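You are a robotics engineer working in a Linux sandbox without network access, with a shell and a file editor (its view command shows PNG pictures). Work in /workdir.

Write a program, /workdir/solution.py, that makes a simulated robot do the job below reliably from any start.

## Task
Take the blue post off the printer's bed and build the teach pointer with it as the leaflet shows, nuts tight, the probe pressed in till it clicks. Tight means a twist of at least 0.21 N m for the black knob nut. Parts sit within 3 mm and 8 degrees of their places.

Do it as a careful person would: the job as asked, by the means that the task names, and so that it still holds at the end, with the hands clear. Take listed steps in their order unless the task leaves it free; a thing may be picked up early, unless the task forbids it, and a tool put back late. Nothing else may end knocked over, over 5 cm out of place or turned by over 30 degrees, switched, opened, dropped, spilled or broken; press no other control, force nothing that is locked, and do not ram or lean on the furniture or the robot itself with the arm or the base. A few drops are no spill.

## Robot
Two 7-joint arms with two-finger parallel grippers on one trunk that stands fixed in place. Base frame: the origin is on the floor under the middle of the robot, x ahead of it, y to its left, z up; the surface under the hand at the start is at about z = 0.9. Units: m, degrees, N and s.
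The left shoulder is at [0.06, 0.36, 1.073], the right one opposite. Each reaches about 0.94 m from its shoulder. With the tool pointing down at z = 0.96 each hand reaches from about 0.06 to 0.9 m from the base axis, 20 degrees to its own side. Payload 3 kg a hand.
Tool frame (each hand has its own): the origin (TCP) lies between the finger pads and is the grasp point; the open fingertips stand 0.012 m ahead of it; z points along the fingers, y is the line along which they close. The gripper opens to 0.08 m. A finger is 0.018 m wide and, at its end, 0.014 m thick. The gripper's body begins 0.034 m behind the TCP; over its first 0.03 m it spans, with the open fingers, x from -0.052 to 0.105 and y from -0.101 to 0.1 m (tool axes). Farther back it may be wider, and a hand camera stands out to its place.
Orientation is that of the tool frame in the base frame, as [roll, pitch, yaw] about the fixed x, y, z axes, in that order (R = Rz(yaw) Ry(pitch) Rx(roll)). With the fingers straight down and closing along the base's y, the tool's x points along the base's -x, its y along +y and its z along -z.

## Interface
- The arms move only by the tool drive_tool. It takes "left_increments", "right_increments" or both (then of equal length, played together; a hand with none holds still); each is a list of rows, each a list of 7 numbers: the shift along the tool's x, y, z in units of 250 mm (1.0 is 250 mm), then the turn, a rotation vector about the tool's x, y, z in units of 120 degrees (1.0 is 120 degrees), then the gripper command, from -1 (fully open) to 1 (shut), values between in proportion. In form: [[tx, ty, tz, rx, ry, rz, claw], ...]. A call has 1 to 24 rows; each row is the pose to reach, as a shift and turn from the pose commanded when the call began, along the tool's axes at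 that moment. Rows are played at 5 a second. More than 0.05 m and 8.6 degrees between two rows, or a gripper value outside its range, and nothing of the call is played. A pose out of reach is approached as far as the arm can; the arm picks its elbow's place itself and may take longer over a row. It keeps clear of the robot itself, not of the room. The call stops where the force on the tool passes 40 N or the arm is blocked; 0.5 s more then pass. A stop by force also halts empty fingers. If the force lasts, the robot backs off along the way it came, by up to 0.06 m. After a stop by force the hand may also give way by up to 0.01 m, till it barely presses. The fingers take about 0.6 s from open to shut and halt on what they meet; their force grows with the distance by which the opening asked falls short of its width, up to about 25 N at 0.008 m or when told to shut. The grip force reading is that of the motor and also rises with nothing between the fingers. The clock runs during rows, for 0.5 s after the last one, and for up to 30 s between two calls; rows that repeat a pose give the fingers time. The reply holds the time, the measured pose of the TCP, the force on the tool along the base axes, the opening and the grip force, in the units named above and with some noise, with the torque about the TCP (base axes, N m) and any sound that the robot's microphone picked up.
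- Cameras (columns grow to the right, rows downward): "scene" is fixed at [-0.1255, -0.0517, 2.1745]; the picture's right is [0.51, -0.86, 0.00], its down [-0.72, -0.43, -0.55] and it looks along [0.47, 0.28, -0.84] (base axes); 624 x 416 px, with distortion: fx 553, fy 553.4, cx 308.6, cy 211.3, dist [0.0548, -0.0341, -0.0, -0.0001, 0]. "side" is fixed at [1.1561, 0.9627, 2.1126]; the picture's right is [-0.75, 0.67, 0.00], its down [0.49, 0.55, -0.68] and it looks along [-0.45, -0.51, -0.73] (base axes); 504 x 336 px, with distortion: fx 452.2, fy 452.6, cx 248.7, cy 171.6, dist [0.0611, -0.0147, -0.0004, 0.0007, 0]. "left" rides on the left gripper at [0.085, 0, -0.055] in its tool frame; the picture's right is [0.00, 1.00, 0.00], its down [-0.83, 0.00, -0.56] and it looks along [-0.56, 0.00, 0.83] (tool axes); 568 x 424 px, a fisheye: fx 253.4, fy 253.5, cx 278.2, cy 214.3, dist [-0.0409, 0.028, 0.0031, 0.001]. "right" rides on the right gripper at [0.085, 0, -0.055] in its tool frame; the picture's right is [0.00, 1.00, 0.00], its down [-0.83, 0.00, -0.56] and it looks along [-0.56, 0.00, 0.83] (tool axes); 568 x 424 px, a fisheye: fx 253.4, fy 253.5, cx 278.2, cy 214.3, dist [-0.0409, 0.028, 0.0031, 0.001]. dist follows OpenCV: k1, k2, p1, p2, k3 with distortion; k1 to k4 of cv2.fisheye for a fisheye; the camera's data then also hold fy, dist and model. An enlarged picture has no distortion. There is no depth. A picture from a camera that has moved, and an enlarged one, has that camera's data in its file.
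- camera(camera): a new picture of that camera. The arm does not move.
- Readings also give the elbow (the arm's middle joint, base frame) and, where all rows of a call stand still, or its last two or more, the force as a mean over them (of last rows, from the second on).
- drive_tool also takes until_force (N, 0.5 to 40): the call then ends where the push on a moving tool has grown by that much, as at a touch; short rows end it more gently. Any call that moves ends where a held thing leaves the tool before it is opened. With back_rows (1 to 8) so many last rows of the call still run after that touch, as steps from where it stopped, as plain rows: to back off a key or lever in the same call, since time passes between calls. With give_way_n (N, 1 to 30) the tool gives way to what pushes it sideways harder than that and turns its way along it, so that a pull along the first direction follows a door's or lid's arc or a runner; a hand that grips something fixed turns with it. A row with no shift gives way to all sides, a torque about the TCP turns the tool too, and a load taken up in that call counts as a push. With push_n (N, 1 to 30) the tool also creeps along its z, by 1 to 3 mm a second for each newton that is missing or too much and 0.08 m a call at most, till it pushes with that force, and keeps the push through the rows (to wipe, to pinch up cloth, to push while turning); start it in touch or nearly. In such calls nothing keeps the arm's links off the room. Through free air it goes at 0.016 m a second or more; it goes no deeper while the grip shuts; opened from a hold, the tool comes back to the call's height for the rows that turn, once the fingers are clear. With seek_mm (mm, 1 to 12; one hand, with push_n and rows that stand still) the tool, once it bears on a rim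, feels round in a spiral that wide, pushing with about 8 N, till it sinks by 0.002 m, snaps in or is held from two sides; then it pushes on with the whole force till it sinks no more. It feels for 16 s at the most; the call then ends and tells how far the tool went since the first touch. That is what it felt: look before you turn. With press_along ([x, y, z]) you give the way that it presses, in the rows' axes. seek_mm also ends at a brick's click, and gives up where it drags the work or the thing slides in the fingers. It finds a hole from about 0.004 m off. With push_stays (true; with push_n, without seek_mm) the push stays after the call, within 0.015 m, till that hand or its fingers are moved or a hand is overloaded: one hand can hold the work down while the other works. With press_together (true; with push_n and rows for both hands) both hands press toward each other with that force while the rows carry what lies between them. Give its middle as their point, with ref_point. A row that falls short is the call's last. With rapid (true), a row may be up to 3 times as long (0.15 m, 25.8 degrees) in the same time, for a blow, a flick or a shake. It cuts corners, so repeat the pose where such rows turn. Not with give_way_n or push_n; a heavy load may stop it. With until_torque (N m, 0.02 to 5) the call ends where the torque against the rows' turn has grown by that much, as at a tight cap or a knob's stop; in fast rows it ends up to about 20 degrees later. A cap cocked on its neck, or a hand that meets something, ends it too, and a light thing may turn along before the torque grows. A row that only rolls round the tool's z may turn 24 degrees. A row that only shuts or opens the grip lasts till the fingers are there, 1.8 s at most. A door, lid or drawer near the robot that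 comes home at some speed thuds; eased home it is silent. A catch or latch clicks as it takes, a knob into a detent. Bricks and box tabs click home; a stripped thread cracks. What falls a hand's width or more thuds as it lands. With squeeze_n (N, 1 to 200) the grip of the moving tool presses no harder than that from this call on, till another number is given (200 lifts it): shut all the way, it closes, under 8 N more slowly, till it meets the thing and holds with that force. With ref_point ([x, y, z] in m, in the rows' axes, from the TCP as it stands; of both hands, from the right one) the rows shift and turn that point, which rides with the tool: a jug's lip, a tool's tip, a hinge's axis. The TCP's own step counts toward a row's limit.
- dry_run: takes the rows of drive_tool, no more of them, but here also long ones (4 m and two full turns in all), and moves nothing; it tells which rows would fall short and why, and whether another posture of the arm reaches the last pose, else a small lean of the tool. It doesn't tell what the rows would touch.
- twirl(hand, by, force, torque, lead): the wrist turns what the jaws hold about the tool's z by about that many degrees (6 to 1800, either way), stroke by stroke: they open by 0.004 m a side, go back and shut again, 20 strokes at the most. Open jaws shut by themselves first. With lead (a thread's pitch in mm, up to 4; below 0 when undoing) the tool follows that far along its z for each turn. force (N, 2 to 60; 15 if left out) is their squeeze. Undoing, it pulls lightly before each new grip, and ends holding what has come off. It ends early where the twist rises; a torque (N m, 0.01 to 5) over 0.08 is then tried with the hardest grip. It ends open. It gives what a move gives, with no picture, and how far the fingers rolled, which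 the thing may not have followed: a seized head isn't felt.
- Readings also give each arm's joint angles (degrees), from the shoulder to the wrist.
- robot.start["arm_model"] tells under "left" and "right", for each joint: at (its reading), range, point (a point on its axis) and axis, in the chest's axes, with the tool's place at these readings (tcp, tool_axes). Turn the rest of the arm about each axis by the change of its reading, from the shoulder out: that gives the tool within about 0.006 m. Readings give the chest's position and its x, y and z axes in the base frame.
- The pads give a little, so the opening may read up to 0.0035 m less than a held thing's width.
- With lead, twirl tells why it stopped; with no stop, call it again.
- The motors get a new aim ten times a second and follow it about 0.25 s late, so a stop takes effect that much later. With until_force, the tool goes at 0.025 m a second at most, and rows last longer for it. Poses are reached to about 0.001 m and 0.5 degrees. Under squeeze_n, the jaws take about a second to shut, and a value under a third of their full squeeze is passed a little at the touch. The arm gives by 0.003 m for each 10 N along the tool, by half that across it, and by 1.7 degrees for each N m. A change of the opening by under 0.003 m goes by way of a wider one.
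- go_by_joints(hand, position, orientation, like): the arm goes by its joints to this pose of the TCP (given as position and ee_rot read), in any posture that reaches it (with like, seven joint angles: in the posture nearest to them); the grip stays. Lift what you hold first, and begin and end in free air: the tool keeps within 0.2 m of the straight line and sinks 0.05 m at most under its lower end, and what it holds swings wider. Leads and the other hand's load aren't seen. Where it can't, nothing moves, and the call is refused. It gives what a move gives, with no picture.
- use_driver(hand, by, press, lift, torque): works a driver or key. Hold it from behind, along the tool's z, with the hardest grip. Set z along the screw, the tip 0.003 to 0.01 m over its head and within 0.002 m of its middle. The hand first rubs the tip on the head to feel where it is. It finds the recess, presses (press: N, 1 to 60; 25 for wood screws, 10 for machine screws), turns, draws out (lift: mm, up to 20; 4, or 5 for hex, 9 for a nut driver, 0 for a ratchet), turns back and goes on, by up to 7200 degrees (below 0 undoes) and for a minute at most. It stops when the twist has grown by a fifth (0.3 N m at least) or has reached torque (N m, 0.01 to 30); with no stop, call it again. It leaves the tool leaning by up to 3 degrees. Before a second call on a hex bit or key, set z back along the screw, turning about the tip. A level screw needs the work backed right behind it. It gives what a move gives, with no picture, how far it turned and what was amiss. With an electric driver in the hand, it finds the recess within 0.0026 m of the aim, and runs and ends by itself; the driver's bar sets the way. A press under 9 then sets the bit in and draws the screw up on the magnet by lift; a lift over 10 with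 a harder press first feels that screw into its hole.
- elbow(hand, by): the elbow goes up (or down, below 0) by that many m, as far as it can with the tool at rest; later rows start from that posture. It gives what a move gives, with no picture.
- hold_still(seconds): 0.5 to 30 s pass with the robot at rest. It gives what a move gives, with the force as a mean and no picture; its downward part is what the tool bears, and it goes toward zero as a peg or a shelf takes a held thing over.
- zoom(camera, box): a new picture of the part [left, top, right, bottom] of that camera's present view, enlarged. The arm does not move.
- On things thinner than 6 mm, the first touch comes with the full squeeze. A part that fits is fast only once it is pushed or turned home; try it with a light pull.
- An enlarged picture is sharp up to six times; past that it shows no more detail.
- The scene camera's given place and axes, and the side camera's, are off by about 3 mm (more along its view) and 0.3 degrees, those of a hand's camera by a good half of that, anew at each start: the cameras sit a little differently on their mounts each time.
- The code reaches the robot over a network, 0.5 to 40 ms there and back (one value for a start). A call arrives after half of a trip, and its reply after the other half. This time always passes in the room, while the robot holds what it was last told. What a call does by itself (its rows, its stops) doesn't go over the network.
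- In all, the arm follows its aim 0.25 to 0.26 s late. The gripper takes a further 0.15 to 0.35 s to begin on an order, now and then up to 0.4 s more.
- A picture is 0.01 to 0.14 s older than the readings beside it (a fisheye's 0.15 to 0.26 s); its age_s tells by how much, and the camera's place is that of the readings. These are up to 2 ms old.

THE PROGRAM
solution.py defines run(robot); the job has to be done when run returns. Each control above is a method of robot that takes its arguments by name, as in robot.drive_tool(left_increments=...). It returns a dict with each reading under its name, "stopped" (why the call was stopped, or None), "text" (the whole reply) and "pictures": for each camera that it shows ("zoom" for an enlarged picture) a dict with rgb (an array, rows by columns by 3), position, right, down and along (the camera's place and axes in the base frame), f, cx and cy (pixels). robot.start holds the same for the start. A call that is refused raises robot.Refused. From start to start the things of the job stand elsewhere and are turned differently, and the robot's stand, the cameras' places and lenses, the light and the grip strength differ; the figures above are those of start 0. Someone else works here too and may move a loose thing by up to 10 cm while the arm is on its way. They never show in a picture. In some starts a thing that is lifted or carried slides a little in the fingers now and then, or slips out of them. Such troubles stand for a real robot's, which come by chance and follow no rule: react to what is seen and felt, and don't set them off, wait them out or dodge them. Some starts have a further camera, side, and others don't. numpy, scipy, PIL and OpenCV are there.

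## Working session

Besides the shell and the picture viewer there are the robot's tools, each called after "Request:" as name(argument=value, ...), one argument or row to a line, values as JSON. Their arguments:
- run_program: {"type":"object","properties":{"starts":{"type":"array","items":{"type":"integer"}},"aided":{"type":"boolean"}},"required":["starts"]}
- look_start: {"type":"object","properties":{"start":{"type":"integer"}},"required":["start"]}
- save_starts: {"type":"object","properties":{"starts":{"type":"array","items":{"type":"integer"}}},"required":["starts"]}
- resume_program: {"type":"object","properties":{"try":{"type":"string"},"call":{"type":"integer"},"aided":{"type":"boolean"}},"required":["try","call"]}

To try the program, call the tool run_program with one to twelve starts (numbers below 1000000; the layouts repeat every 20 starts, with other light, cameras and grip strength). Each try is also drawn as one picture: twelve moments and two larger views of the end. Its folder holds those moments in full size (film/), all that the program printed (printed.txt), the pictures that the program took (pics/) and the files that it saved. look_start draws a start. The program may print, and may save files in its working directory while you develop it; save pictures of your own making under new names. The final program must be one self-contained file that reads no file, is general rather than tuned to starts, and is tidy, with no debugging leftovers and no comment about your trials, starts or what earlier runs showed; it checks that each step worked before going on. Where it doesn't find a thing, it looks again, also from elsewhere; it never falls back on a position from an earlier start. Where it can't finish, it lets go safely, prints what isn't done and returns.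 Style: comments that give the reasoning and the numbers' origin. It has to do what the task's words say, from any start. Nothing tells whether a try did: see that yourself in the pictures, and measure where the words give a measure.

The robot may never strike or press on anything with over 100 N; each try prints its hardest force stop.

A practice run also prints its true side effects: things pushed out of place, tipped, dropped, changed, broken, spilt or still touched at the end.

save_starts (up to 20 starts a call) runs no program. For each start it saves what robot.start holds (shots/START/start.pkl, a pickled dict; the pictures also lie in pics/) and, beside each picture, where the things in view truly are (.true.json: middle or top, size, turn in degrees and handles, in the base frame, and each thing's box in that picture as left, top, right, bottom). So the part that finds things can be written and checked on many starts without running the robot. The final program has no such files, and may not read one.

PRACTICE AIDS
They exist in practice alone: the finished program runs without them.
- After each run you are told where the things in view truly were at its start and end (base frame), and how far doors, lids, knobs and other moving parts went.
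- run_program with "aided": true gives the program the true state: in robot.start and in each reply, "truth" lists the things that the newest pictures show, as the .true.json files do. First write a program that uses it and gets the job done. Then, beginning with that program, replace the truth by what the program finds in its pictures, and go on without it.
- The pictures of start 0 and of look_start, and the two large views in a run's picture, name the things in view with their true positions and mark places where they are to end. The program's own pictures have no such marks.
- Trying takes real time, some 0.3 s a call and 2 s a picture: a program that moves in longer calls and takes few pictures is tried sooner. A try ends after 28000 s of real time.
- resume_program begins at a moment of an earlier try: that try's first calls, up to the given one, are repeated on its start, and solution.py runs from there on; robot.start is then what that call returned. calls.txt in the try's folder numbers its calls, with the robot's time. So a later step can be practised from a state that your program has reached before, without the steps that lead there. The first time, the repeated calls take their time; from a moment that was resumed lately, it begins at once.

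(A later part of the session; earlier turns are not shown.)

```bash
cd /workdir; sed -n 245,285p src/50_room.py; cat dev/dbg.py dev/res.py dev/lg.sh dev/off.py dev/show.py
```

```text
            return None
        postures, reached = arm.chain.postures([stops[0][0] for _, _, stops in options])
        strains = (self.strain(postures, reached) + 0.05 * np.abs(postures - arm.joints).max(1)).reshape(len(options), -1)
        postures = postures.reshape(len(options), -1, 7)[range(len(options)), strains.argmin(1)]
        ranked = sorted(zip(options, strains.min(1), postures), key=lambda item: item[0][0] + item[0][1] + item[1])
        for (cost, crowding, stops), strain, posture in ranked:
            if cost + crowding + strain >= bound:
                break
            cost += self.crowding(stops, least)
            if cost + strain < bound:
                cost += max(strain, self.strain(*arm.chain.solve(posture, [tool for tool, _ in stops])).max())
                if cost < bound:
                    bound, best = cost, Way(cost, arm, stops, posture)
        return best

    def way_out(self, tool, posture, load):
        """To where the arm can be drawn in, by steps along the base's axes, mostly up: (poses, posture at the end)."""
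        steps, prices = np.array([(0, 0, 1), (-1, 0, 0), (0, 1, 0), (0, -1, 0), (1, 0, 0)]), (-0.5, 0.3, 1, 1, 1.3)
        # Where the way begins in a narrow place, it only must not get narrower.
        least = np.minimum(self.gaps(tool, self.arm.opening, load) - MM, 5 * MM)
        queue, seen = [(0, (0, 0, 0), [], posture)], {(0, 0, 0)}
        while queue and len(seen) < 2000:
            cost, cell, before, posture = heapq.heappop(queue)
            path = [*before, np.array(cell) * EXIT_STEP]
            if self.can_swing(posture, self.arm.chain.drawn_in(posture, 1), load):
                return [tool.shifted(shift) for shift in corners_of(path)], posture
            tools = [tool.shifted(path[-1] + step * EXIT_STEP) for step in steps]
            postures, reached = self.arm.chain.solve(posture, tools, 3)
            for cell, price, pose, posture, strain in zip(map(tuple, cell + steps), prices, tools, postures, self.strain(postures, reached)):
                if cell not in seen and cell[2] * EXIT_STEP < 0.3:
                    seen.add(cell)
                    gaps = self.gaps(pose, self.arm.opening, load)
                    if (gaps >= least).all() and np.isfinite(strain):
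                        heapq.heappush(queue, (cost + price + 6 * MM / max(gaps[0], MM), cell, path, posture))
        raise Trouble(f'the {self.arm.side} hand is hemmed in at {np.round(tool.p, 3)}')

    def exits(self, tool, posture, load):
        """Ways out that go on up, or back toward the robot, by different lengths; the shortest first."""
        poses, posture = self.way_out(tool, posture, load)
        exits = [(0, poses, posture)]
        for direction in unit([(0, 0, 1), (-1, 0, 1), (-1, 0, 0)]):


# ---- development aids
import pickle, time
np.set_printoptions(precision=2, suppress=True, linewidth=220)
DBG = dict(n=0, robot=None, clock=0, calls=0, b=None, t0=time.time(), truth=[])
LOG = open('log.txt', 'w')
_print = print
def fmt(x):
    b = DBG['b']
    if isinstance(x, Pose):
        o = b.stand.p if b and b.stand and x is not b.stand and np.linalg.norm(x.p) > .3 else 0
        return '(%.1f %.1f %.1f y%.1f t%.1f)' % (*((x.p - o) * 1000), x.yaw, x.tilt)
    if isinstance(x, Way):
        t = x.stops[:2][-1][0]
        return '%s c%.1f (%.0f %.0f %.0f) yaw%.0f lean%.0f q%s' % (x.arm.side[0], x.cost, *((t.p - b.stand.p) * 1000), wrap(heading(t.R[:, 1]) - 90), -np.degrees(np.arctan2(t.R[2, 0], -t.R[2, 2])), np.degrees(x.posture).round().astype(int).tolist())
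    if isinstance(x, (float, np.floating)): return '%.3f' % x
    return str(x).replace('\n', '|')
def log(*a):
    LOG.write('[%d c%d v%d t%.0f] ' % (time.time() - DBG['t0'], DBG['calls'], DBG['n'], DBG['clock']) + ' '.join(map(fmt, a)) + '\n'); LOG.flush()
def print(*a):
    log('PRINT', *a); _print(*a)
_vinit = View.__init__
def vinit(self, picture, arm):
    _vinit(self, picture, arm); DBG['n'] += 1; b = DBG['b']
    P = lambda p: p and (p.p, p.R)
    pickle.dump(dict(picture=picture, tool=P(self.tool), opening=self.opening, mount=P(arm.mount), side=arm.side, poses=[], truth=DBG['truth'],
                     bench=[P(x) for x in (b.tray, b.stand, b.leaflet, b.bed)], parts=[P(p.pose) for p in b.parts], held=P(arm.held) if arm.load else None,
                     load=b.parts.index(arm.load) if arm.load else None), open('v%03d.pkl' % DBG['n'], 'wb'))
View.__init__ = vinit
LIMIT = 6000
class Spy:
    def __init__(s, robot): s.robot, s.start, s.Refused = robot, robot.start, robot.Refused
    def __getattr__(s, n):
        f = getattr(s.robot, n)
        def g(**k):
            if time.time() - DBG['t0'] > LIMIT: raise RuntimeError('out of real time')
            r = f(**k); DBG['calls'] += 1; DBG['clock'] = r.get('clock', DBG['clock']); DBG['truth'] = r.get('truth', [])
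            extra = [x for x in r['text'].split('\n') if 'heard' in x]
            if extra or (r['stopped'] and 'as was asked' not in r['stopped'] and 'amount asked' not in r['stopped']): log('  !', n, r['stopped'], extra, r.get('heard'))
            return r
        return g
_binit = Bench.__init__
def binit(self, arms): _binit(self, arms); DBG['b'] = self
Bench.__init__ = binit
_run = run
def run(robot):
    try: _run(Spy(robot))
    except Exception:
        import traceback; log(traceback.format_exc()); _print(traceback.format_exc()[-600:])
    log('END')


# ---- resuming: rebuild the program's knowledge from an earlier try's pickles
def restore(robot, run, k, claw=None):
    import glob
    n = int(run.split('start')[1]) % 20
    now, spy = robot.start, Spy(robot)
    spy.start = pickle.load(open(f'/workdir/shots/{n}/start.pkl', 'rb'))
    b = Builder(spy); B = b.bench
    ds = [pickle.load(open(f'/workdir/runs/{run}/v{i:03d}.pkl', 'rb')) for i in range(1, k + 1)]
    d = ds[-1]
    B.tray, B.stand, B.leaflet, B.bed = [p and Pose(*p) for p in d['bench']]
    for p, x in zip(B.parts, d['parts']):
        p.pose = x and Pose(*x); p.doubtful = not x
    for a in b.crew.arms:
        a.reply = now; a.aim = a.pose
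        own = [x for x in ds if x['side'] == a.side]
        a.mount = Pose(*own[-1]['mount'])
        a.claw = 1 - 2 * a.opening / WIDEST
        if a.side == d['side']:
            b.crew.working = Way(0, a, [(a.aim, a.opening)], a.joints); arm = a
            if d['load'] is not None:
                a.load, a.held, a.width, a.claw = B.parts[d['load']], Pose(*d['held']), a.opening + MM, 1.0
    return b, arm
def truth(name):
    return [(np.round((np.array(t['centre']) - DBG['b'].stand.p) * 1000), t['yaw'], t['tilt']) for t in DBG['truth'] if name in t['name']]
def guarded(f):
    def run(robot):
        try: f(robot)
        except Exception:
            import traceback; log(traceback.format_exc()); _print(traceback.format_exc()[-900:])
    return run
#!/bin/sh
# condensed log: lg.sh run from to
sed -E 's/^\[[0-9]+ (c[0-9]+) (v[0-9]+) t[0-9]+\]/\1\2/; s/ q\[.*\]//; s/  +/ /g; s/\[ /[/g; s/(\.[0-9]{2})[0-9]/\1/g; s/the commanded pose is now the measured one//; s/np\.float64//g; s/knob nut/nut/' /workdir/runs/$1/log.txt | grep -v "${4:- stroke False}" | sed -n "${2:-1},${3:-999}p" | cut -c1-150
import sys,pickle,glob,json,time
sys.path.insert(0,'/workdir/dev')
from PIL import Image
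for f in sorted(glob.glob('/workdir/src/*.py')): exec(compile(open(f).read(),f,'exec'))
np.set_printoptions(precision=2,suppress=True,linewidth=200)
class FakeRobot:
    def __init__(s,n): s.start=pickle.load(open(f'/workdir/shots/{n}/start.pkl','rb'))
def truths(n):
    T={}
    for f in glob.glob(f'/workdir/shots/{n}/pics/*.true.json'):
        for t in json.load(open(f))['things']:
            l=T.setdefault(t['name'],[])
            if not any(np.allclose(t['centre'],u['centre']) for u in l): l.append(t)
    return T
from PIL import ImageDraw
class FA: pass
def loadv(f):
    d=pickle.load(open(f,'rb')); a=FA(); a.pose=Pose(*d['tool']); a.opening=d['opening']; a.mount=Pose(*d['mount']); a.side=d['side']
    v=View(d['picture'],a); v.poses=[Pose(*p) for p in d['poses']]; return v
def grid(v,O,U,V,ur,vr,px=1000,step=.02,gamma=1,proj=None):
    us=np.arange(ur[0],ur[1],1/px); vs=np.arange(vr[1],vr[0],-1/px)
    P=np.array(O)+us[None,:,None]*np.array(U)+vs[:,None,None]*np.array(V)
    uv=(proj or v.project)(P).astype(np.float32)
    im=cv2.remap(v.rgb if hasattr(v,'rgb') else v,uv[...,0],uv[...,1],cv2.INTER_CUBIC); im=(255*(im/255.)**gamma).astype(np.uint8)
    I=Image.fromarray(im); d=ImageDraw.Draw(I)
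    for u in np.arange(np.ceil(ur[0]/step)*step,ur[1],step):
        c=(u-ur[0])*px; d.text((c+2,2),f'{u*1000:.0f}',fill=(255,255,0))
        for r in range(0,len(vs),4): d.point((c,r),fill=(255,0,255))
    for w in np.arange(np.ceil(vr[0]/step)*step,vr[1],step):
        c=(vr[1]-w)*px; d.text((2,c+2),f'{w*1000:.0f}',fill=(255,255,0))
        for r in range(0,len(us),4): d.point((r,c),fill=(255,0,255))
    return np.array(I)
def save(ims,f='/tmp/m.png',cols=None):
    cols=cols or len(ims); h=max(i.shape[0] for i in ims); w=max(i.shape[1] for i in ims); rows=-(-len(ims)//cols)
    M=np.zeros((h*rows,w*cols,3),np.uint8)
    for k,i in enumerate(ims): M[k//cols*h:k//cols*h+i.shape[0],k%cols*w:k%cols*w+i.shape[1]]=i
    Image.fromarray(M).save(f)
def boxes(v,bs,O=Pose(),gamma=.5,scale=1):
    im=(255*(v.rgb/255.)**gamma).astype(np.uint8); im=cv2.resize(im,None,fx=scale,fy=scale,interpolation=cv2.INTER_CUBIC)
    cols=[(255,0,255),(0,255,255),(0,255,0),(255,255,0),(255,0,0),(0,90,255)]
    for k,(lo,hi) in enumerate(bs):
        b=np.array([lo,hi])*MM
        for ax in range(3):
            for i in (0,1):
                for j in (0,1):
                    P=np.zeros((60,3)); P[:,ax]=np.linspace(b[0,ax],b[1,ax],60); P[:,(ax+1)%3]=b[i,(ax+1)%3]; P[:,(ax+2)%3]=b[j,(ax+2)%3]
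                    ok=(v.tool*v.arm.mount).inv()(O(P))[:,2]>.02
                    for u in (v.project(O(P))[ok]+.5)*scale-.5:
                        if np.abs(u).max()<5000: cv2.circle(im,(int(u[0]*16),int(u[1]*16)),10,cols[k%6],-1,cv2.LINE_AA,4)
    return im
log=lambda *a:None
def setarm(arm,q,opening):
    _,_,p,R=arm.chain.forward(q[None]); t=Pose(p[0],R[0]); arm.reply=dict(arm.reply)
    arm.reply[arm.side+'_position']=t.p; arm.reply[arm.side+'_ee_rot']=Rotation.from_matrix(t.R).as_euler('xyz',degrees=True)
    arm.reply[arm.side+'_joint angles']=np.degrees(q); arm.reply[arm.side+'_gripper_width']=opening; arm.aim=t
def state(run,k):
    n=int(run.split('start')[1])%20; f=f'/workdir/runs/{run}/v{k:03d}.pkl'
    d=pickle.load(open(f,'rb')); C=Crew(FakeRobot(n)); B=C.bench
    B.tray,B.stand,B.leaflet,B.bed=[p and Pose(*p) for p in d['bench']]
    for p,x in zip(B.parts,d['parts']): p.pose=x and Pose(*x)
    v=loadv(f); v.d=d; v.held=d['held'] and Pose(*d['held']); v.load=None if d['load'] is None else B.parts[d['load']]
    return v,C,B
def ov(v,things,gamma=.8,scale=1,others=()):
    im=(255*(v.rgb/255.)**gamma).astype(np.uint8); im=cv2.resize(im,None,fx=scale,fy=scale,interpolation=cv2.INTER_CUBIC)
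    cols=[(255,0,255),(0,255,0),(0,255,255),(255,255,0),(255,0,0),(0,90,255)]
    for k,(s,p) in enumerate(things):
        for u in (v.outline(s,p,others)[1]+.5)*scale-.5: cv2.circle(im,(int(u[0]*16),int(u[1]*16)),14,cols[k%6],-1,cv2.LINE_AA,4)
    return im
def small(im,h=400): return cv2.resize(im,None,fx=h/im.shape[0],fy=h/im.shape[0],interpolation=cv2.INTER_AREA)
exec(open('/workdir/dev/off.py').read())
run=sys.argv[1]; ims=[]
for k in sys.argv[2:]:
    v,C,B=state(run,int(k.rstrip('o')))
    th=([(v.load.solid,v.tool*v.held)] if v.load else [])+[(p.solid,p.pose) for p in B.parts if p.pose]
    im=small(ov(v,th if k.endswith('o') else []),420).copy(); cv2.putText(im,k,(4,16),0,.6,(255,255,0),2); ims.append(im)
save(ims,cols=min(3,len(ims)))
```

```bash
cd /workdir; cat src/30_vision.py src/35_kin.py
```

```text
# ---------------------------------------------------------------- the hand, as boxes in the tool frame

WIDEST = 80 * MM
BULK = np.array([
    [(-21, -102, -100), (21, 102, -34)], [(-52, -22, -92), (-21, 22, -52)],      # the body and its cable box
    [(70, -20, -88), (106, 20, -48)], [(21, -8, -104), (75, 8, -68)],            # the camera and its stalk
    [(-45, -30, -290), (45, 30, -100)], [(-30, -45, -290), (30, 45, -100)],      # the wrist
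    [(10, 10, -150), (66, 66, -115)]]) * MM


def finger_boxes(opening):
    """Low and high corners of the fingers, which get thicker toward the body."""
    w = opening / 2 / MM
    finger = [[(-9.5, w, -9), (9.5, w + 14.5, 12)], [(-10.5, w + 7, -22), (10.5, w + 22, -9)],
              [(-12, w + 12, -34), (12, w + 28, -22)]]
    mirrored = [[(low[0], -high[1], low[2]), (high[0], -low[1], high[2])] for low, high in finger]
    return np.array(finger + mirrored) * MM


def hand_hides(points, eye, opening):
    """Which points the fingers or the gripper's body hide from the eye (all in the tool frame)."""
    return np.any([np.less(*crossing(box, points, eye)) for box in [*finger_boxes(opening), BULK[0]]], 0)


# Where the dark pads meet the light fingers when these are wide open: a mark to calibrate a hand's camera on.
SEAMS = Solid(Lines(*[[(9, side * 50.05, -4), (9, side * 50.05, 8)] for side in (1, -1)],
                    *[[(8, side * 48.55, -5.7), (-8, side * 48.55, -5.7)] for side in (1, -1)], spacing=0.5 * MM))


# ---------------------------------------------------------------- pictures

WEAK_EDGE = 2.0                     # grey levels a pixel; the grain of a smoothed picture stays below it


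def to_pixels(picture, points):
    """Pixels of points given along the camera's right, down and viewing axes."""
    flat = points[..., :2]
    if picture.get('model') == 'fisheye':
        theta = np.arctan2(np.linalg.norm(flat, axis=-1), points[..., 2])
        bent = theta * np.polyval([*picture['dist'][3::-1], 1], theta ** 2)
        flat = unit(flat) * bent[..., None]
    else:
        flat = flat / np.maximum(points[..., 2:], 1e-4)
    return flat * [picture['f'], picture.get('fy', picture['f'])] + [picture['cx'], picture['cy']]


def sample(image, uv):
    """The image's values at any array of pixels."""
    flat = np.asarray(uv, np.float32).reshape(-1, 2)
    padded = np.zeros(((len(flat) // 1024 + 1) * 1024, 2), np.float32)
    padded[:len(flat)] = flat
    values = cv2.remap(image, padded.reshape(-1, 1024, 2), None, cv2.INTER_LINEAR, borderMode=cv2.BORDER_REPLICATE)
    return values.reshape(len(padded), -1)[:len(flat)].reshape(*uv.shape[:-1], image.shape[2])


class View:
    """A hand camera's picture. Its place is the tool's reading times the arm's (calibrated) mount."""

    def __init__(self, picture, arm):
        self.picture, self.arm = picture, arm
        self.tool, self.opening = arm.pose, arm.opening
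        self.rgb = np.ascontiguousarray(picture['rgb'])
        self.size = np.array(self.rgb.shape[1::-1])
        # The square root evens out the contrast of dark and bright things.
        self.image = cv2.GaussianBlur(16 * np.sqrt(self.rgb.astype(np.float32)), (0, 0), 1.0)
        self.hsv = cv2.cvtColor((self.image / 16) ** 2 / 255, cv2.COLOR_RGB2HSV)
        self.blur, self.responses = None, None

    @property
    def eye(self):
        return self.tool(self.arm.mount.p)

    def project(self, points, mount=None):
        return to_pixels(self.picture, (self.tool * (mount or self.arm.mount)).inv()(points))

    def pixels_per_metre(self, point):
        return self.picture['f'] / np.linalg.norm(point - self.eye)

    def shows(self, points, others=()):
        """Which points are in the picture and neither behind the hand nor behind the others (solid, pose)."""
        in_tool = self.tool.inv()(points)
        uv = self.project(points)
        # The fisheye's picture is a disc that ends some 63 degrees off its axis.
        shown = (unit(self.arm.mount.inv()(in_tool))[:, 2] > 0.47) & ((uv > 4) & (uv < self.size - 5)).all(1)
        shown &= ~hand_hides(in_tool, self.arm.mount.p, self.opening)
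        for solid, pose in others:
            shown[shown] = ~solid.hides(pose.inv()(points[shown]), pose.inv()(self.eye))
        return shown

    def stands_out(self, point):
        """How much each pixel differs in brightness (0 to 1) from the 9 cm round it, at the distance of point."""
        grey = (255 * self.hsv[..., 2]).astype(np.uint8)
        around = cv2.medianBlur(grey, min(int(0.09 * self.pixels_per_metre(point)), 200) | 1)
        return np.minimum(2.5 * np.abs(np.log((grey + 5.0) / (around + 5.0))), 1)

    def covered(self, things, margin=0.0):
        """Which pixels the things (solid, pose) cover, with that much margin round them."""
        mask = np.zeros(self.size[::-1], bool)
        for solid, pose in things:
            uv = np.round(self.project(pose(solid.skin))).astype(int)
            u, v = uv[((uv >= 0) & (uv < self.size)).all(1)].T
            if len(u):
                dots = np.ones(mask.shape, np.uint8)
                dots[v, u] = 0
                # Grown till the gaps in the skin close, then shrunk back.
                scale = self.pixels_per_metre(pose(solid.middle))
                grown = cv2.distanceTransform(dots, cv2.DIST_L2, 5) < (SKIN_SPACING + margin) * scale
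                mask |= cv2.distanceTransform(np.uint8(grown), cv2.DIST_L2, 5) > SKIN_SPACING * scale
        return mask

    def outline(self, solid, pose, others=()):
        """The solid's visible edge points (own frame), their pixels and their normals in the picture."""
        points, directions = solid.edges(pose.inv()(self.eye))
        if solid is not SEAMS:
            shown = self.shows(pose(points), [(solid, pose), *others])
            points, directions = points[shown], directions[shown]
        uv = self.project(pose(points))
        along = unit(self.project(pose(points + 0.1 * MM * directions)) - uv)
        return points, uv, along[:, ::-1] * [-1, 1]

    def nearest_edges(self, uv, normals, reach):
        """How far along each normal (pixels, within reach) the likeliest edge lies, and its strength."""
        steps = np.arange(-np.ceil(reach) - 1, np.ceil(reach) + 1.01, 0.5)
        along = normals[:, ::-1] * [-1, 1]
        lines = uv[:, None] + steps[:, None] * normals[:, None]
        profile = sum(sample(self.image, lines + k * along[:, None]) for k in (-2, 0, 2)) / 3
        slope = np.linalg.norm(profile[:, 2:] - profile[:, :-2], axis=2)
        before, here, after, steps = slope[:, :-2], slope[:, 1:-1], slope[:, 2:], steps[2:-2]
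        merit = np.where((here > before) & (here >= after), np.sqrt(here) * np.exp(-0.5 * (steps / (0.6 * reach)) ** 2), 0)
        best = np.arange(len(uv)), merit.argmax(1)
        bend = np.minimum(before[best] - 2 * here[best] + after[best], -1e-6)
        offsets = steps[best[1]] + np.clip(0.25 * (before[best] - after[best]) / bend, -0.25, 0.25)
        # An edge that runs across the model's is another thing's.
        found = uv + offsets[:, None] * normals
        dn, dt = (np.linalg.norm(sample(self.image, found + d) - sample(self.image, found - d), axis=1) for d in (normals, along))
        return offsets, np.where((merit[best] > 0) & (dt < 0.45 * dn), here[best], 0)

    def response(self, blur):
        """For 12 edge directions: how clearly such an edge passes each pixel (0 to 1), blurred by that much."""
        blur = max(1, int(round(blur)))
        if self.blur is None or not 0.75 < blur / self.blur < 1.35:
            gx, gy = (cv2.Sobel(self.image, cv2.CV_32F, dx, 1 - dx, scale=0.125) for dx in (1, 0))
            xx, yy, xy = (gx * gx).sum(2), (gy * gy).sum(2), (gx * gy).sum(2)
            strength = np.hypot(xx - yy, 2 * xy)
            strength /= strength + WEAK_EDGE ** 2
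            direction = 0.5 * np.arctan2(2 * xy, xx - yy)
            disc = cv2.getStructuringElement(cv2.MORPH_ELLIPSE, (blur | 1, blur | 1))
            self.blur, self.responses = blur, np.array([
                cv2.GaussianBlur(cv2.dilate(strength * np.abs(np.cos(direction - k * np.pi / 12)) ** 16, disc), (0, 0), blur / 2)
                for k in range(12)], np.float32)
            self.responses[:, [0, -1]] = self.responses[:, :, [0, -1]] = 0
        return self.responses


# ---------------------------------------------------------------- fitting a solid to pictures

def spread(x=0.0, y=0.0, z=0.0, about_x=0.0, about_y=0.0, about_z=0.0):
    """How unsure a pose is along three axes (mm) and about them (degrees)."""
    return np.r_[np.array([x, y, z]) * MM, np.radians([about_x, about_y, about_z])]


def sweep(views, solid, starts, reach, step, others, directions):
    """Slide each start pose in the directions, within reach, to where most edges show. Gives (score, pose), best first."""
    line = np.arange(-round(reach / step), round(reach / step) + 1) * step
    shifts = lattice(*[line] * len(directions)) @ directions
    results = []
    for start in starts:
        total, count = np.zeros(len(shifts)), 0
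        for view in views:
            points, _, normals = view.outline(solid, start, others)
            every = len(points) // 160 + 1
            uv = np.clip(np.round(view.project(start(points[::every]) + shifts[:, None])), 0, view.size - 1).astype(int)
            bins = np.round(np.arctan2(normals[::every, 1], normals[::every, 0]) * 12 / np.pi).astype(int) % 12
            response = view.response(step * view.pixels_per_metre(start.p))
            total += every * response[bins, uv[..., 1], uv[..., 0]].sum(1)
            count += len(points)
        results.append((total.max() / max(count, 40), start.shifted(shifts[total.argmax()])))
    return sorted(results, key=lambda result: -result[0])


def fit(views, solid, pose, unsure, reach=2 * MM, others=(), axes=np.eye(3), pivot=None, mount_unsure=spread()):
    """Pull the solid's edges onto those in the pictures. Gives the share of edges that match, and the pose.

    unsure counts along the axes, through the pivot or else the solid's middle. With mount_unsure, the mount of
    the camera that took the pictures is corrected along with the pose.
    """
    middle = pose(solid.middle)
    frame = Pose(middle if pivot is None else pivot, axes)
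    in_frame, mounts = frame.inv() * pose, [view.arm.mount for view in views]
    unsure = np.r_[unsure, mount_unsure]
    free = np.flatnonzero(unsure)
    change = np.zeros(12)
    for reach in np.r_[np.geomspace(reach, 0.5 * MM, 6), 0.4 * MM, 0.4 * MM]:
        trials = change + np.eye(12)[free] * 1e-6
        slopes, gaps, trust, matched = [], [], [], []
        for view, mount in zip(views, mounts):
            points, uv, normals = view.outline(solid, pose, others)
            if len(points) < 8:
                continue
            scale = view.pixels_per_metre(middle)
            offsets, strength = view.nearest_edges(uv, normals, max(2.0, reach * scale))
            moved = np.array([view.project(frame.nudged(t[:6])(in_frame(points)), mount.nudged(t[6:])) for t in trials])
            slopes.append(((moved - uv) * normals).sum(2).T / 1e-6 / scale)
            gaps.append(offsets / scale)
            trust.append(np.where(strength > WEAK_EDGE / 2, strength / (strength + WEAK_EDGE), 0))
            matched.append((strength > WEAK_EDGE / 2) & (np.abs(offsets) < max(1.0, 0.3 * MM * scale)))
        if not gaps:
            return 0.0, pose
        slopes, gaps, trust = np.vstack(slopes), np.concatenate(gaps), np.concatenate(trust)
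        step = np.zeros(len(free))
        for _ in range(8):
            # Neighbouring edge points err together, so each counts as no better than 1 mm.
            weighted = slopes.T * trust / (1 + ((gaps - slopes @ step) / (reach / 3)) ** 2) / MM ** 2
            step = np.linalg.solve(weighted @ slopes + np.diag(unsure[free] ** -2.0),
                                   weighted @ gaps - change[free] / unsure[free] ** 2)
        change[free] += step
        pose = frame.nudged(change[:6]) * in_frame
        for view, mount in zip(views, mounts):
            view.arm.mount = mount.nudged(change[6:])
    return float(np.concatenate(matched).mean()), pose


def fits(views, solid, starts, reach, step, unsure, others=(), axes=np.eye(3), pivot=None, tries=2):
    """Sweep along the most unsure axes, then fit the most promising starts. Gives (share, pose) for each."""
    swept = sweep(views, solid, starts, reach, step, others, axes.T[unsure[:3] == unsure[:3].max()])
    return [fit(views, solid, pose, unsure, 1.2 * step, others, axes, pivot) for _, pose in swept[:tries]]


def best_fit(*arguments, **options):
    return max(fits(*arguments, **options), key=lambda found: found[0])


# ---------------------------------------------------------------- an arm's joints

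LINK_RADIUS = 0.065


class Chain:
    """The seven joints as robot.start describes them. Works on many postures at once (radians)."""

    # Kept from the ends of each joint's range; more where the elbow stretches or the wrist folds back.
    MARGINS = np.radians([(5, 5, 5, 16, 5, 5, 5), (-5, -5, -5, -5, -5, -44, -5)])
    SEEDS = np.radians([(0, 0, swivel, 110, twist, 70, 0) for swivel, twist in [(0, 0), (0, 70), (0, -70), (40, 0), (-40, 0)]])

    def __init__(self, start, side):
        model = start['arm_model'][side]
        chest = Pose(start['chest position'], np.array(start['chest axes']).T)
        self.zero = np.radians(model['at'])
        self.low, self.high = np.radians(model['range']).T + self.MARGINS
        self.points, self.axes = chest(model['point']), unit(np.array(model['axis']) @ chest.R.T)
        self.hand = np.sign(self.axes[0, 2])            # the arms mirror each other: -1 on the left
        self.tool = chest * Pose(model['tcp'], Rotation.from_matrix(np.array(model['tool_axes']).T).as_matrix())

    def forward(self, q):
        """For postures q (n x 7): each joint's point and axis, and the tool's place and axes."""
        R, shift = np.tile(np.eye(3), (len(q), 1, 1)), np.zeros((len(q), 3))
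        points, axes = [], []
        for point, axis, angle in zip(self.points, self.axes, (q - self.zero).T):
            points.append(R @ point + shift)
            axes.append(R @ axis)
            cross = np.cross(np.eye(3), axis)
            R = R @ (np.eye(3) + np.multiply.outer(np.sin(angle), cross) + np.multiply.outer(1 - np.cos(angle), cross @ cross))
            shift = points[-1] - R @ point
        return np.stack(points, 1), np.stack(axes, 1), R @ self.tool.p + shift, R @ self.tool.R

    def solve(self, q, tools, rounds=10, swivel=None):
        """Postures near q for the tool poses, and which of them get there. The spare freedom leans toward swivel."""
        p, R = np.array([tool.p for tool in tools]), np.array([tool.R for tool in tools])
        q = np.broadcast_to(q, (len(p), 7))
        for i in range(rounds):
            points, axes, tcp, frame = self.forward(q)
            error = np.c_[p - tcp, 0.3 * Rotation.from_matrix(R @ frame.transpose(0, 2, 1)).as_rotvec()]
            J = np.concatenate([np.cross(axes, tcp[:, None] - points), 0.3 * axes], 2).transpose(0, 2, 1)
            pull = np.zeros_like(q)
            if swivel is not None and i < rounds - 5:
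                pull[:, 2] = 0.6 * (swivel - q[:, 2])
            damped = J @ J.transpose(0, 2, 1) + 1e-4 * np.eye(6)
            step = pull + (J.transpose(0, 2, 1) @ np.linalg.solve(damped, error[..., None] - J @ pull[..., None]))[..., 0]
            q = np.clip(q + step / np.maximum(1, np.abs(step).max(1, keepdims=True) / 0.4), self.low, self.high)
        return q, np.linalg.norm(error, axis=1) < 1.5 * MM

    def postures(self, tools):
        """For each tool pose in turn, one posture from each seed, and which of them get there."""
        q = np.tile(self.SEEDS, (len(tools), 1))
        tools = [tool for tool in tools for _ in self.SEEDS]
        swivel = q[:, 2].copy()
        bearing = np.radians([heading(tool.backed(0.2).p - self.points[0]) for tool in tools])
        q[:, 0] = np.clip(self.hand * bearing - swivel, self.low[0], self.high[0])
        # The last joint takes up the turn about its own axis beforehand, within its range.
        _, axes, _, frame = self.forward(q)
        left = Rotation.from_matrix(np.array([tool.R for tool in tools]) @ frame.transpose(0, 2, 1)).as_quat()
        middle = (self.low[6] + self.high[6]) / 2
        q[:, 6] = middle + wrap(2 * np.arctan2((left[:, :3] * axes[:, 6]).sum(1), left[:, 3]) - middle, 2 * np.pi)
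        return self.solve(q, tools, 18, swivel)

    def drawn_in(self, q, share):
        """The posture moved by that share toward one with the hand high up and close to the shoulder, fingers down."""
        return q + share * (np.r_[q[0], np.radians([-35, 0, 105, 0, 110]), q[6]] - q)

    def strain(self, q):
        """A cost for postures: 1 for each joint at its margin, fading out 35 degrees from it, and a little for twists."""
        slack = np.minimum(q - self.low, self.high - q) / np.radians(35)
        return (np.maximum(1 - slack, 0) ** 2).sum(1) + 0.15 * (q[:, [2, 4]] ** 2).sum(1)

    def link_middles(self, q):
        """Middles of balls of LINK_RADIUS that cover the elbow, the wrist, and the forearm, which curves inward."""
        points, axes, _, _ = self.forward(q)
        ahead, inward = self.hand * axes[:, 4], self.hand * axes[:, 5]
        forearm = [(0.36, 0), (0.29, 0), (0.22, 0.01), (0.15, 0.055), (0.07, 0.07), (0, 0.07), (0, 0)]
        return np.stack([points[:, 3] + 0.05 * axes[:, 3], points[:, 3] - 0.05 * axes[:, 3],
                         *[points[:, 4] - back * ahead + aside * inward for back, aside in forearm]], 1)
```

```bash
cd /workdir; for s in 12 15; do echo == $s; sh dev/lg.sh 035_start$s 1 999 'XXXX' | grep -n -i "nut\|stroke\|slip\|pull\|PRINT\|stand" | awk 'BEGIN{n=0} /stroke False/{n++; if(n%4!=1) next} {print}' | cut -c1-140 | head -70; done
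```

```text
== 12
11:c40v15 stock nut 0.57 (76.6 33.9 0.0 y-0.0 t0.0)
12:c40v15 stock nut 0.25 (179.9 273.8 -4.0 y0.0 t0.0)
13:c46v16 PRINT Trouble: no camera gets a view of [0.53 0.3 0.91]
31:c116v29 stand 0.54 (0.5 -0.4 0.0 y-0.1 t0.0)
49:c181v38 pick nut True r c3.5 (79 39 22) yaw60 lean-33
50:c187v39 hover nut 0.74 (75.7 33.9 0.0 y-0.0 t0.0) [-0.56 -0.29 0. ]
51:c194v40 in hand nut 0.75 (75.4 33.6 17.5 y0.0 t2.0) [0.25 0.17 1.58 1.74 -1.05 0.04]
52:c194v40 put nut True r c1.4 (-3 65 99) yaw120 lean-35
53:c199v41 in hand nut 0.81 (0.5 58.2 91.6 y59.8 t0.9) [0.39 0.28 -2.05 -0.88 0.07 0.02]
55:c201v41 lowered nut 5.97 [-0.4 0.2 0.2]
56:c202v41 nut turned [0.5 -0.5 -3. ] None
57:c204v41 pull [-0.14 -0.16 0.18] [0. -0. 0.2] [0.1 -1. 0.6]
58:c207v42 in hand nut 0.84 (-0.3 56.9 89.6 y-40.3 t1.6) [-0.22 -0.3 0.32 1.35 -0.79 -0.03]
60:c211v43 in hand nut 0.84 (-1.2 57.9 87.8 y60.0 t0.5) [0.04 0.4 -2.03 0.67 -0.42 -0.06]
62:c213v43 lowered nut 8.95 [0.3 3.1 -6. ]
63:c215v44 in hand nut 0.83 (-1.2 59.1 87.4 y60.1 t0.3) [-0.03 -0.09 0.06 0.17 -0.16 -0. ]
64:c216v44 sought nut 5.97 [6.6 7.5 6. ] None
65:c217v44 nut turned [1.5 10. 3.2] None
66:c221v45 seated nut 0.81 (-7.9 64.7 83.8 y-42.1 t1.0)
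67:c230v47 stand 0.54 (-7.1 7.5 0.0 y0.0 t0.0)
69:c236v49 seated nut 0.72 (-0.5 56.7 83.3 y-42.1 t1.0)
70:c236v49 strokes r c2.0 (-4 61 98) yaw150 lean-33
71:c240v50 hover nut 0.83 (0.3 56.9 83.7 y-42.1 t0.0) [0.32 -1.79 0. ]
72:c245v50 stroke False 100.00 [-0.01, -0.01, -0.02] [-2.3 3.3 0.1] 0.02 19.90
76:c261v50 stroke False 100.00 [-0.04, -0.01, 0.01] [-5.6 -1.6 2.8] 0.02 20.20
80:c277v50 stroke False 100.00 [-0.03, -0.04, -0.05] [-3.7 4.2 1.1] 0.02 20.20
84:c293v50 stroke False 100.00 [-0.08, -0.06, -0.05] [-1.5 5.3 -0.2] 0.02 20.10
88:c309v50 stroke False 100.00 [-0.03, -0.02, 0.0] [-1.6 5.6 -0.2] 0.02 20.50
92:c325v50 stroke False 100.00 [0.03, 0.11, 0.17] [-3.9 0.2 4.4] 0.02 19.60
94:c333v50 stroke True 32.34 [0.04, 0.04, 0.05] [1.9 3.7 -2.3] 0.02 20.10
95:c334v50 slip [-0.05, 0.01, 0.25] [2.6 0.2 -0.7]
96:c338v50 stroke True 32.43 [0.02, -0.07, -0.08] [-0.4 1.4 -0.2] 0.02 19.50
97:c339v50 slip [-0.02, -0.05, 0.39] [6.5 12.3 1.5]
98:c349v52 stand 0.48 (-2.2 -3.3 0.0 y-4.2 t0.0)
99:c352v53 seated nut 0.46 (4.7 56.7 78.2 y-46.3 t0.1)
100:c355v54 PRINT Trouble: no camera gets a view of [0.53 0.3 0.91]
101:c363v56 stand 0.51 (1.0 -1.0 0.0 y-5.9 t0.0)
102:c366v57 seated nut 0.79 (6.4 58.1 77.9 y-48.1 t0.1)
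103:c371v58 PRINT Trouble: no camera gets a view of [0.53 0.3 0.91]
104:c379v60 stand 0.57 (0.1 -0.2 0.0 y-5.5 t0.0)
105:c382v61 seated nut 0.83 (6.2 58.1 77.8 y-47.7 t0.1)
106:c398v69 stock nut 0.30 (-109.7 -125.5 1.9 y176.7 t48.0)
107:c404v71 measured nut 0.66 (-111.3 -126.0 0.1 y176.8 t50.6)
108:c404v71 pick nut True l c2.4 (-124 -125 16) yaw-3 lean6
109:c413v72 hover nut 0.74 (-111.0 -125.4 0.1 y177.4 t50.1) [0.28 0.64 0.01]
110:c420v73 in hand nut 0.65 (-112.9 -125.2 16.9 y177.4 t51.4) [-0.49 -0.47 3.84 -0.02 1.26 -0.01]
111:c420v73 put nut False l c1.8 (-53 -185 17) yaw-45 lean-47
112:c426v74 in hand nut 0.77 (-53.4 -183.4 26.6 y135.0 t4.1) [-1.2 -0.23 -0.13 -0.08 4.1 0.01]
113:c429v75 in hand nut 0.71 (-53.8 -182.6 25.3 y134.9 t0.3) [-0.09 -0.03 -0.13 -0.01 0.41 0. ]
115:c441v77 measured nut 0.82 (-56.3 -182.2 -0.7 y134.9 t0.2)
116:c441v77 pick nut True r c3.3 (-53 -181 23) yaw-165 lean20
117:c451v78 hover nut 0.67 (-56.0 -182.1 0.0 y134.9 t0.0) [0.26 0.1 0. ]
118:c458v79 in hand nut 0.73 (-59.4 -182.4 14.5 y134.9 t0.5) [1.15 2.18 -0.75 0.41 -0.18 0.03]
119:c458v79 put nut True r c2.2 (-1 -63 101) yaw129 lean20
120:c463v80 in hand nut 0.71 (-3.6 -57.3 92.0 y69.5 t0.2) [0.12 0.11 -0.08 -0.05 -0.02 -0.01]
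122:c465v80 lowered nut 6.11 [0.1 0.4 0.9]
123:c466v80 nut turned [0.4 0.3 2.8] None
124:c468v80 pull [0.07 0.35 -0.16] [0. 0. 0.] [3.3 2.9 -0.6]
125:c471v81 in hand nut 0.61 (-3.9 -57.5 90.8 y-30.3 t2.3) [1.04 1.27 -1.69 -2. 0.38 0.02]
127:c474v82 in hand nut 0.64 (-4.7 -60.2 92.5 y-6.9 t8.2) [-2.1 -3.62 0.45 -6. 2.78 0.23]
129:c478v83 in hand nut 0.69 (-5.0 -57.8 92.7 y69.0 t1.4) [1.2 1.21 -0.26 -0.97 -0.73 0.01]
131:c480v83 lowered nut 6.41 [1. 0.7 0.1]
132:c481v83 nut turned [0.9 0.6 0.4] None
133:c485v84 seated nut 0.11 (-3.5 -59.4 84.3 y-30.6 t0.3)
134:c494v86 stand 0.54 (-0.0 -9.0 0.0 y-4.6 t0.0)
135:c497v87 seated nut 0.74 (4.6 58.4 77.9 y-46.7 t0.1)
136:c500v88 seated nut 0.07 (-3.6 -50.4 84.2 y-30.6 t0.3)
137:c503v89 seated nut 0.12 (-3.6 -50.4 84.2 y-30.6 t0.3)
138:c507v90 seated nut 0.13 (-3.7 -50.3 84.2 y-30.6 t0.3)
139:c514v92 measured nut 0.61 (-3.8 -50.1 82.3 y125.6 t48.7)
== 15
11:c39v15 stock nut 0.69 (3.3 -282.6 -4.0 y-0.0 t0.0)
12:c39v15 stock nut 0.42 (-94.2 -75.3 0.0 y-0.1 t0.0)
13:c45v17 measured nut 0.82 (-94.3 -76.3 -1.0 y-0.1 t0.2)
30:c118v28 stand 0.61 (0.2 -0.1 0.0 y-0.2 t0.0)
40:c144v33 pick nut False l c2.7 (-93 -76 24) yaw-0 lean-10
41:c154v34 hover nut 0.80 (-94.4 -76.0 0.0 y-0.1 t0.0) [-0.02 0.18 0. ]
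42:c161v35 in hand nut 0.64 (-94.3 -75.5 17.9 y-0.0 t1.0) [-1.03 -0.34 1.34 -0.08 0.96 0.02]
43:c161v35 put nut False l c1.6 (-46 -185 23) yaw-150 lean-9
44:c166v36 in hand nut 0.67 (-44.3 -185.6 23.0 y-149.8 t0.6) [-0.24 -0.07 -3.18 -0.04 0.34 0. ]
60:c227v43 pick nut True r c4.0 (3 -285 17) yaw90 lean20
61:c232v44 hover nut 0.72 (2.9 -282.8 -4.0 y-0.0 t0.0) [-0.43 -0.54 0. ]
62:c239v45 in hand nut 0.72 (2.1 -282.3 9.1 y0.0 t0.2) [-0.27 -0.18 0.07 -0.17 -0. 0.04]
63:c239v45 put nut True r c2.0 (2 -60 98) yaw150 lean20
64:c245v46 in hand nut 0.65 (0.9 -57.6 94.1 y59.9 t0.1) [-0.06 0.2 0.02 0.08 0. 0.01]
66:c247v46 lowered nut 6.20 [-0.7 -1.1 -0.3]
67:c248v46 nut turned [1.9 -2.5 -3.2] None
68:c250v46 pull [-0.14 -0.04 0.11] [0. 0. 0.2] [-0.1 -1.2 -0.8]
69:c253v47 in hand nut 0.66 (1.8 -57.2 88.3 y-39.9 t1.8) [0.16 1.52 -0.7 -1.1 -0.58 0.01]
71:c257v48 in hand nut 0.63 (-0.6 -58.2 89.2 y59.9 t1.9) [-0.11 0.9 -0.65 -1.45 0.69 -0.04]
73:c259v48 lowered nut 9.21 [0.7 -4. -4.1]
74:c261v49 in hand nut 0.69 (-0.6 -59.3 86.8 y59.9 t1.0) [-0.18 1.41 -0.56 -0.42 0.78 -0.04]
76:c262v49 sought nut 5.25 [-2.6 -2.6 -2.2] stopped in row 2 (right hand): it sank and bears again, or is held from two sides; 
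77:c263v49 nut turned [5.7 -1.8 0.7] None
78:c267v50 seated nut 0.59 (2.8 -63.1 81.9 y-39.7 t0.7)
79:c276v52 stand 0.62 (0.8 -8.6 0.0 y-0.1 t0.0)
81:c282v54 seated nut 0.67 (-0.3 -57.8 83.0 y-39.7 t0.2)
82:c282v54 strokes r c2.0 (3 -61 98) yaw150 lean33
83:c286v55 hover nut 0.68 (-2.6 -56.6 82.9 y-39.7 t0.0) [-2.52 2.07 0.06]
84:c291v55 stroke False 100.00 [-0.04, -0.1, 0.0] [7.1 4.9 0.9] 0.02 20.70
88:c307v55 stroke False 100.00 [0.01, -0.01, -0.07] [1.3 -10.2 0.1] 0.02 21.30
92:c323v55 stroke False 100.00 [0.05, 0.0, 0.02] [1.7 -4.9 0.5] 0.02 20.70
96:c339v55 stroke False 100.00 [0.1, 0.01, -0.04] [-0.3 -6.8 -0.5] 0.02 20.80
100:c355v55 stroke False 100.00 [0.0, -0.05, -0.01] [0.6 -7.4 3.2] 0.02 21.20
104:c371v55 stroke False 100.00 [-0.05, -0.08, 0.06] [4.1 -0.1 -0.3] 0.02 22.20
108:c387v55 stroke False 100.00 [-0.06, 0.06, 0.0] [-0.4 -0.1 0.6] 0.02 20.90
112:c403v55 PRINT Trouble: the nut has not got tight
113:c412v57 stand 0.59 (3.5 1.3 0.0 y-7.2 t0.0)
115:c418v59 seated nut 0.82 (-7.4 -58.0 78.0 y-39.7 t0.1)
116:c418v59 strokes r c2.0 (-6 -62 98) yaw113 lean33
117:c422v60 hover nut 0.69 (-6.7 -58.5 78.0 y-39.7 t0.0) [0.59 -0.32 -0.01]
118:c427v60 stroke True 1.32 [-0.02, 0.02, 0.15] [-2.4 1.2 0.5] 0.02 21.10
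119:c428v60 slip [0.02, 0.08, 0.15] [0. 1.5 0. ]
120:c432v60 stroke True 1.47 [-0.1, 0.17, 0.07] [-1.2 -0.7 1.5] 0.02 21.00
121:c433v60 slip [-0.06, 0.04, 0.15] [2.7 -1.3 0.5]
122:c444v62 stand 0.58 (0.0 -0.1 0.0 y-7.3 t0.0)
123:c447v63 seated nut 0.78 (-7.6 -57.8 77.9 y-39.8 t0.1)
124:c447v63 pick nut True l c5.1 (-54 -178 21) yaw15 lean20
125:c454v64 hover nut 0.77 (-50.5 -172.8 0.0 y-150.3 t0.0) [0.56 4.81 0. ]
126:c461v65 in hand nut 0.62 (-49.3 -172.4 14.1 y-150.3 t0.1) [-0.15 0.12 -0.15 0.06 0.12 -0.01]
127:c461v65 put nut True l c3.9 (7 61 98) yaw-82 lean20
128:c467v66 in hand nut 0.57 (7.0 58.4 96.2 y112.5 t0.1) [-0.2 0.08 -0.1 -0.09 0. -0.01]
130:c469v66 lowered nut 6.24 [-0.1 -0.5 1.2]
131:c470v66 nut turned [0.2 0.7 0. ] None
132:c472v66 pull [-0.19 -0.01 0.2 ] [0. 0. 0.19] [-0.3 -1. 0.5]
133:c475v67 in hand nut 0.70 (6.5 57.0 89.5 y42.6 t1.9) [-1.66 0.65 -0.97 0.7 -1.12 0.04]
135:c478v68 in hand nut 0.62 (7.7 56.0 90.1 y112.3 t1.8) [-1.63 0.82 -1.29 -0.23 -1.48 -0.11]
137:c480v68 lowered nut 5.53 [3. -0.4 -0.4]
138:c481v68 nut turned [0.8 10.8 0.7] None
139:c485v69 seated nut 0.20 (6.3 61.5 83.8 y42.9 t0.9)
140:c491v71 stand 0.58 (3.5 6.2 0.0 y-7.5 t0.0)
141:c494v72 seated nut 0.80 (-7.7 -57.9 78.1 y-40.1 t0.1)
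142:c497v73 seated nut 0.68 (8.0 57.6 83.6 y42.9 t0.2)
143:c497v73 strokes r c2.5 (5 61 98) yaw127 lean-33
144:c506v74 hover nut 0.84 (8.0 57.0 83.9 y42.9 t0.0) [0.28 -1.14 0. ]
145:c511v74 stroke False 100.00 [-0.02, 0.02, -0.03] [-3.4 1.8 0.6] 0.02 21.40
149:c527v74 stroke False 100.00 [-0.02, 0.05, -0.02] [-3.4 0.1 -0.4] 0.02 20.90
153:c543v74 stroke False 100.00 [0.03, -0.07, 0.0] [-1.9 2. 0.7] 0.02 20.90
157:c559v74 stroke False 100.00 [0.14, -0.01, 0.03] [3. 5.8 0.5] 0.02 20.70
161:c575v74 stroke False 100.00 [0.04, -0.04, 0.02] [1.7 8.6 0.1] 0.02 20.70
165:c591v74 stroke False 100.00 [0.15, 0.01, 0.0] [1.4 9.9 0.4] 0.02 20.50
```

```bash
cd /workdir; ls runs/035_start15 | grep -v "^v[0-9]"; cat runs/035_start15/printed.txt | tail -30 | cut -c1-400; sed -n 420,436p runs/035_start15/calls.txt | cut -c1-300; for s in 0 2 3 4 6 7 8 9 11 12 15 19; do echo == $s; grep "stroke True\| slip \[" runs/035_start$s/log.txt | sed -E 's/^\[[0-9]+ (c[0-9]+) (v[0-9]+) t[0-9]+\]//; s/ +/ /g' | cut -c1-80 | paste - - ; done
```

```text
calls.txt
film
film.png
log.txt
pics
printed.txt
solution.py
Trouble: the nut has not got tight
Trouble: the nut has not got tight
Trouble: the knob nut is not where it was
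Trouble: the right arm refused: it found no way there; nothing moved
The teach pointer is built.
420 788.1 s go_by_joints
421 789.1 s hold_still
422 789.1 s zoom
423 790.3 s drive_tool
424 792.8 s drive_tool
425 794.3 s drive_tool
426 796.6 s drive_tool
427 797.4 s drive_tool
428 799.2 s drive_tool
429 800.5 s drive_tool
430 801.7 s drive_tool
431 804.0 s drive_tool
432 804.8 s drive_tool
433 806.6 s drive_tool
434 808.2 s drive_tool
435 810.5 s drive_tool
436 812.3 s drive_tool
== 0
 stroke True 19.634 [-0.06, -0.01, -0.01] [-2.2 1.7 1. ] 0.027 25.700	 slip [0.04, -0.09, 0.17] [-2. -0.7 -0.2]
 stroke True 9.000 [0.23, 0.04, 0.06] [-2.9 -4.2 5.6] 0.027 24.700	 slip [0.03, -0.03, 0.34] [-4. -5.1 0.6]
== 2
 stroke True 0.196 [-0.01, 0.07, 0.13] [ 2.7 -0.8 0.4] 0.027 21.000	 slip [0.05, -0.06, 0.24] [ 2.1 -3.9 1.1]
 stroke True 0.810 [-0.17, -0.03, 0.14] [ 0.2 -1.4 0.1] 0.027 21.200	 slip [0.01, -0.08, 0.12] [-4.8 -2.5 0.4]
== 3
== 4
== 6
 stroke True 86.733 [0.12, 0.15, -0.03] [-0.8 2.9 -0.1] 0.027 20.000	 slip [0.0, 0.0, 0.09] [-2.1 -1.4 0.1]
 stroke True 10.735 [-0.09, 0.02, -0.05] [ 0.9 -1.9 0.2] 0.027 20.200	 slip [0.01, -0.08, 0.17] [ 3.1 2.9 -0.5]
 stroke True 36.989 [0.04, 0.14, -0.07] [ 0.9 0.2 -1.2] 0.027 20.100	 slip [0.0, 0.0, 0.25] [-1.7 -2. 0.3]
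 stroke True 61.911 [0.13, -0.01, -0.09] [-1.8 0.6 0.4] 0.027 20.000	 slip [-0.08, -0.03, 0.17] [ 0.2 -0.5 0.6]
 stroke True 11.813 [-0.06, -0.05, -0.14] [ 0.5 -0.8 -1.1] 0.027 19.600	 slip [0.01, -0.08, 0.14] [ 0.5 -1.2 0.5]
== 7
 stroke True 19.930 [-0.04, -0.04, -0.06] [-1. -0.3 0. ] 0.027 20.300	 slip [0.04, -0.12, 0.07] [0.1 0.7 0.6]
 stroke True 34.994 [-0.1, 0.1, 0.07] [-2.4 -0.2 0.9] 0.027 21.100	 slip [-0.01, 0.03, 0.37] [ 0.7 -2.5 -0.2]
 stroke True 80.747 [-0.03, -0.07, -0.11] [-1.1 0.7 0.1] 0.027 19.800	 slip [0.02, 0.01, 0.23] [-3. 0. 0.4]
 stroke True 11.684 [-0.12, 0.0, -0.05] [0.7 1.4 0.2] 0.027 20.200	 slip [-0.02, -0.04, 0.4] [-2.7 -2.4 2.1]
== 8
 stroke True 99.645 [0.01, 0.04, 0.06] [-0.5 -2.3 -0.5] 0.027 24.200	 stroke True 0.310 [-0.03, 0.05, 0.08] [-0.3 0.2 0.6] 0.027 25.500
 slip [0.0, -0.07, 0.27] [-1.2 0.3 -1.1]	 stroke True 92.428 [-0.13, 0.0, -0.27] [ 1. -0.1 -0.1] 0.027 26.300
 stroke True 0.481 [0.1, -0.06, 0.02] [ 0.3 -2.2 -0.3] 0.027 25.800	 slip [-0.06, 0.11, 0.18] [-1. -0.8 -0.3]
 stroke True 51.564 [0.01, -0.09, -0.03] [ 1.6 -0.7 -0.3] 0.027 24.500	 slip [-0.01, -0.01, 0.31] [-2. 1.3 3.3]
== 9
== 11
 stroke True 62.842 [-0.01, 0.05, -0.01] [ 1.6 -1.5 -0.2] 0.027 23.300	 slip [0.03, 0.05, 0.16] [3.2 0.9 1.3]
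 stroke True 38.197 [-0.06, -0.1, -0.02] [ 1.9 0.2 -0.4] 0.027 22.800	 slip [-0.04, 0.0, 0.26] [-3.7 1.2 0.3]
 stroke True 37.703 [0.08, -0.08, 0.03] [-3. -1.1 1.1] 0.027 23.700	 slip [-0.01, -0.04, 0.2] [-1.2 -3.8 0. ]
 stroke True 61.640 [-0.01, 0.08, 0.01] [-0.5 1.3 1.1] 0.027 23.500	 slip [0.0, -0.03, 0.15] [ 1. -3.4 -0.2]
== 12
 stroke True 32.347 [0.04, 0.04, 0.05] [ 1.9 3.7 -2.3] 0.027 20.100	 slip [-0.05, 0.01, 0.25] [ 2.6 0.2 -0.7]
 stroke True 32.439 [0.02, -0.07, -0.08] [-0.4 1.4 -0.2] 0.027 19.500	 slip [-0.02, -0.05, 0.39] [ 6.5 12.3 1.5]
 stroke True 99.834 [0.06, 0.06, 0.18] [-0.4 1.5 2.4] 0.027 20.000	 stroke True 20.020 [0.01, 0.11, -0.02] [-1.5 -0.3 0.3] 0.027 20.000
 slip [0.04, 0.02, 0.25] [-3.3 -2.5 -0.2]	
== 15
 stroke True 1.320 [-0.02, 0.02, 0.15] [-2.4 1.2 0.5] 0.027 21.100	 slip [0.02, 0.08, 0.15] [0. 1.5 0. ]
 stroke True 1.476 [-0.1, 0.17, 0.07] [-1.2 -0.7 1.5] 0.027 21.000	 slip [-0.06, 0.04, 0.15] [ 2.7 -1.3 0.5]
 stroke True 18.582 [-0.06, 0.07, -0.11] [-0.2 -1. 0.3] 0.027 19.400	 slip [-0.08, -0.07, 0.26] [ 5.5 -0.5 0.2]
 stroke True 0.436 [-0.06, -0.1, 0.09] [-2.8 2.5 0.4] 0.027 20.800	 slip [0.01, 0.07, 0.11] [-3.7 2.6 1.8]
 stroke True 48.237 [-0.02, 0.09, 0.06] [ 0.1 -1.5 0.6] 0.027 19.200	 slip [-0.01, -0.03, 0.03] [-1. 0.8 0.2]
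== 19
 stroke True 1.357 [-0.1, 0.06, 0.14] [-2. -2. 3.1] 0.027 24.900	 slip [0.02, -0.17, 0.13] [ 0.6 -1.3 -0.1]
 stroke True 7.388 [-0.06, 0.02, 0.01] [-2.3 -0.8 0.1] 0.027 23.400	 slip [0.03, -0.01, 0.22] [ 1.2 0. -0.9]
```

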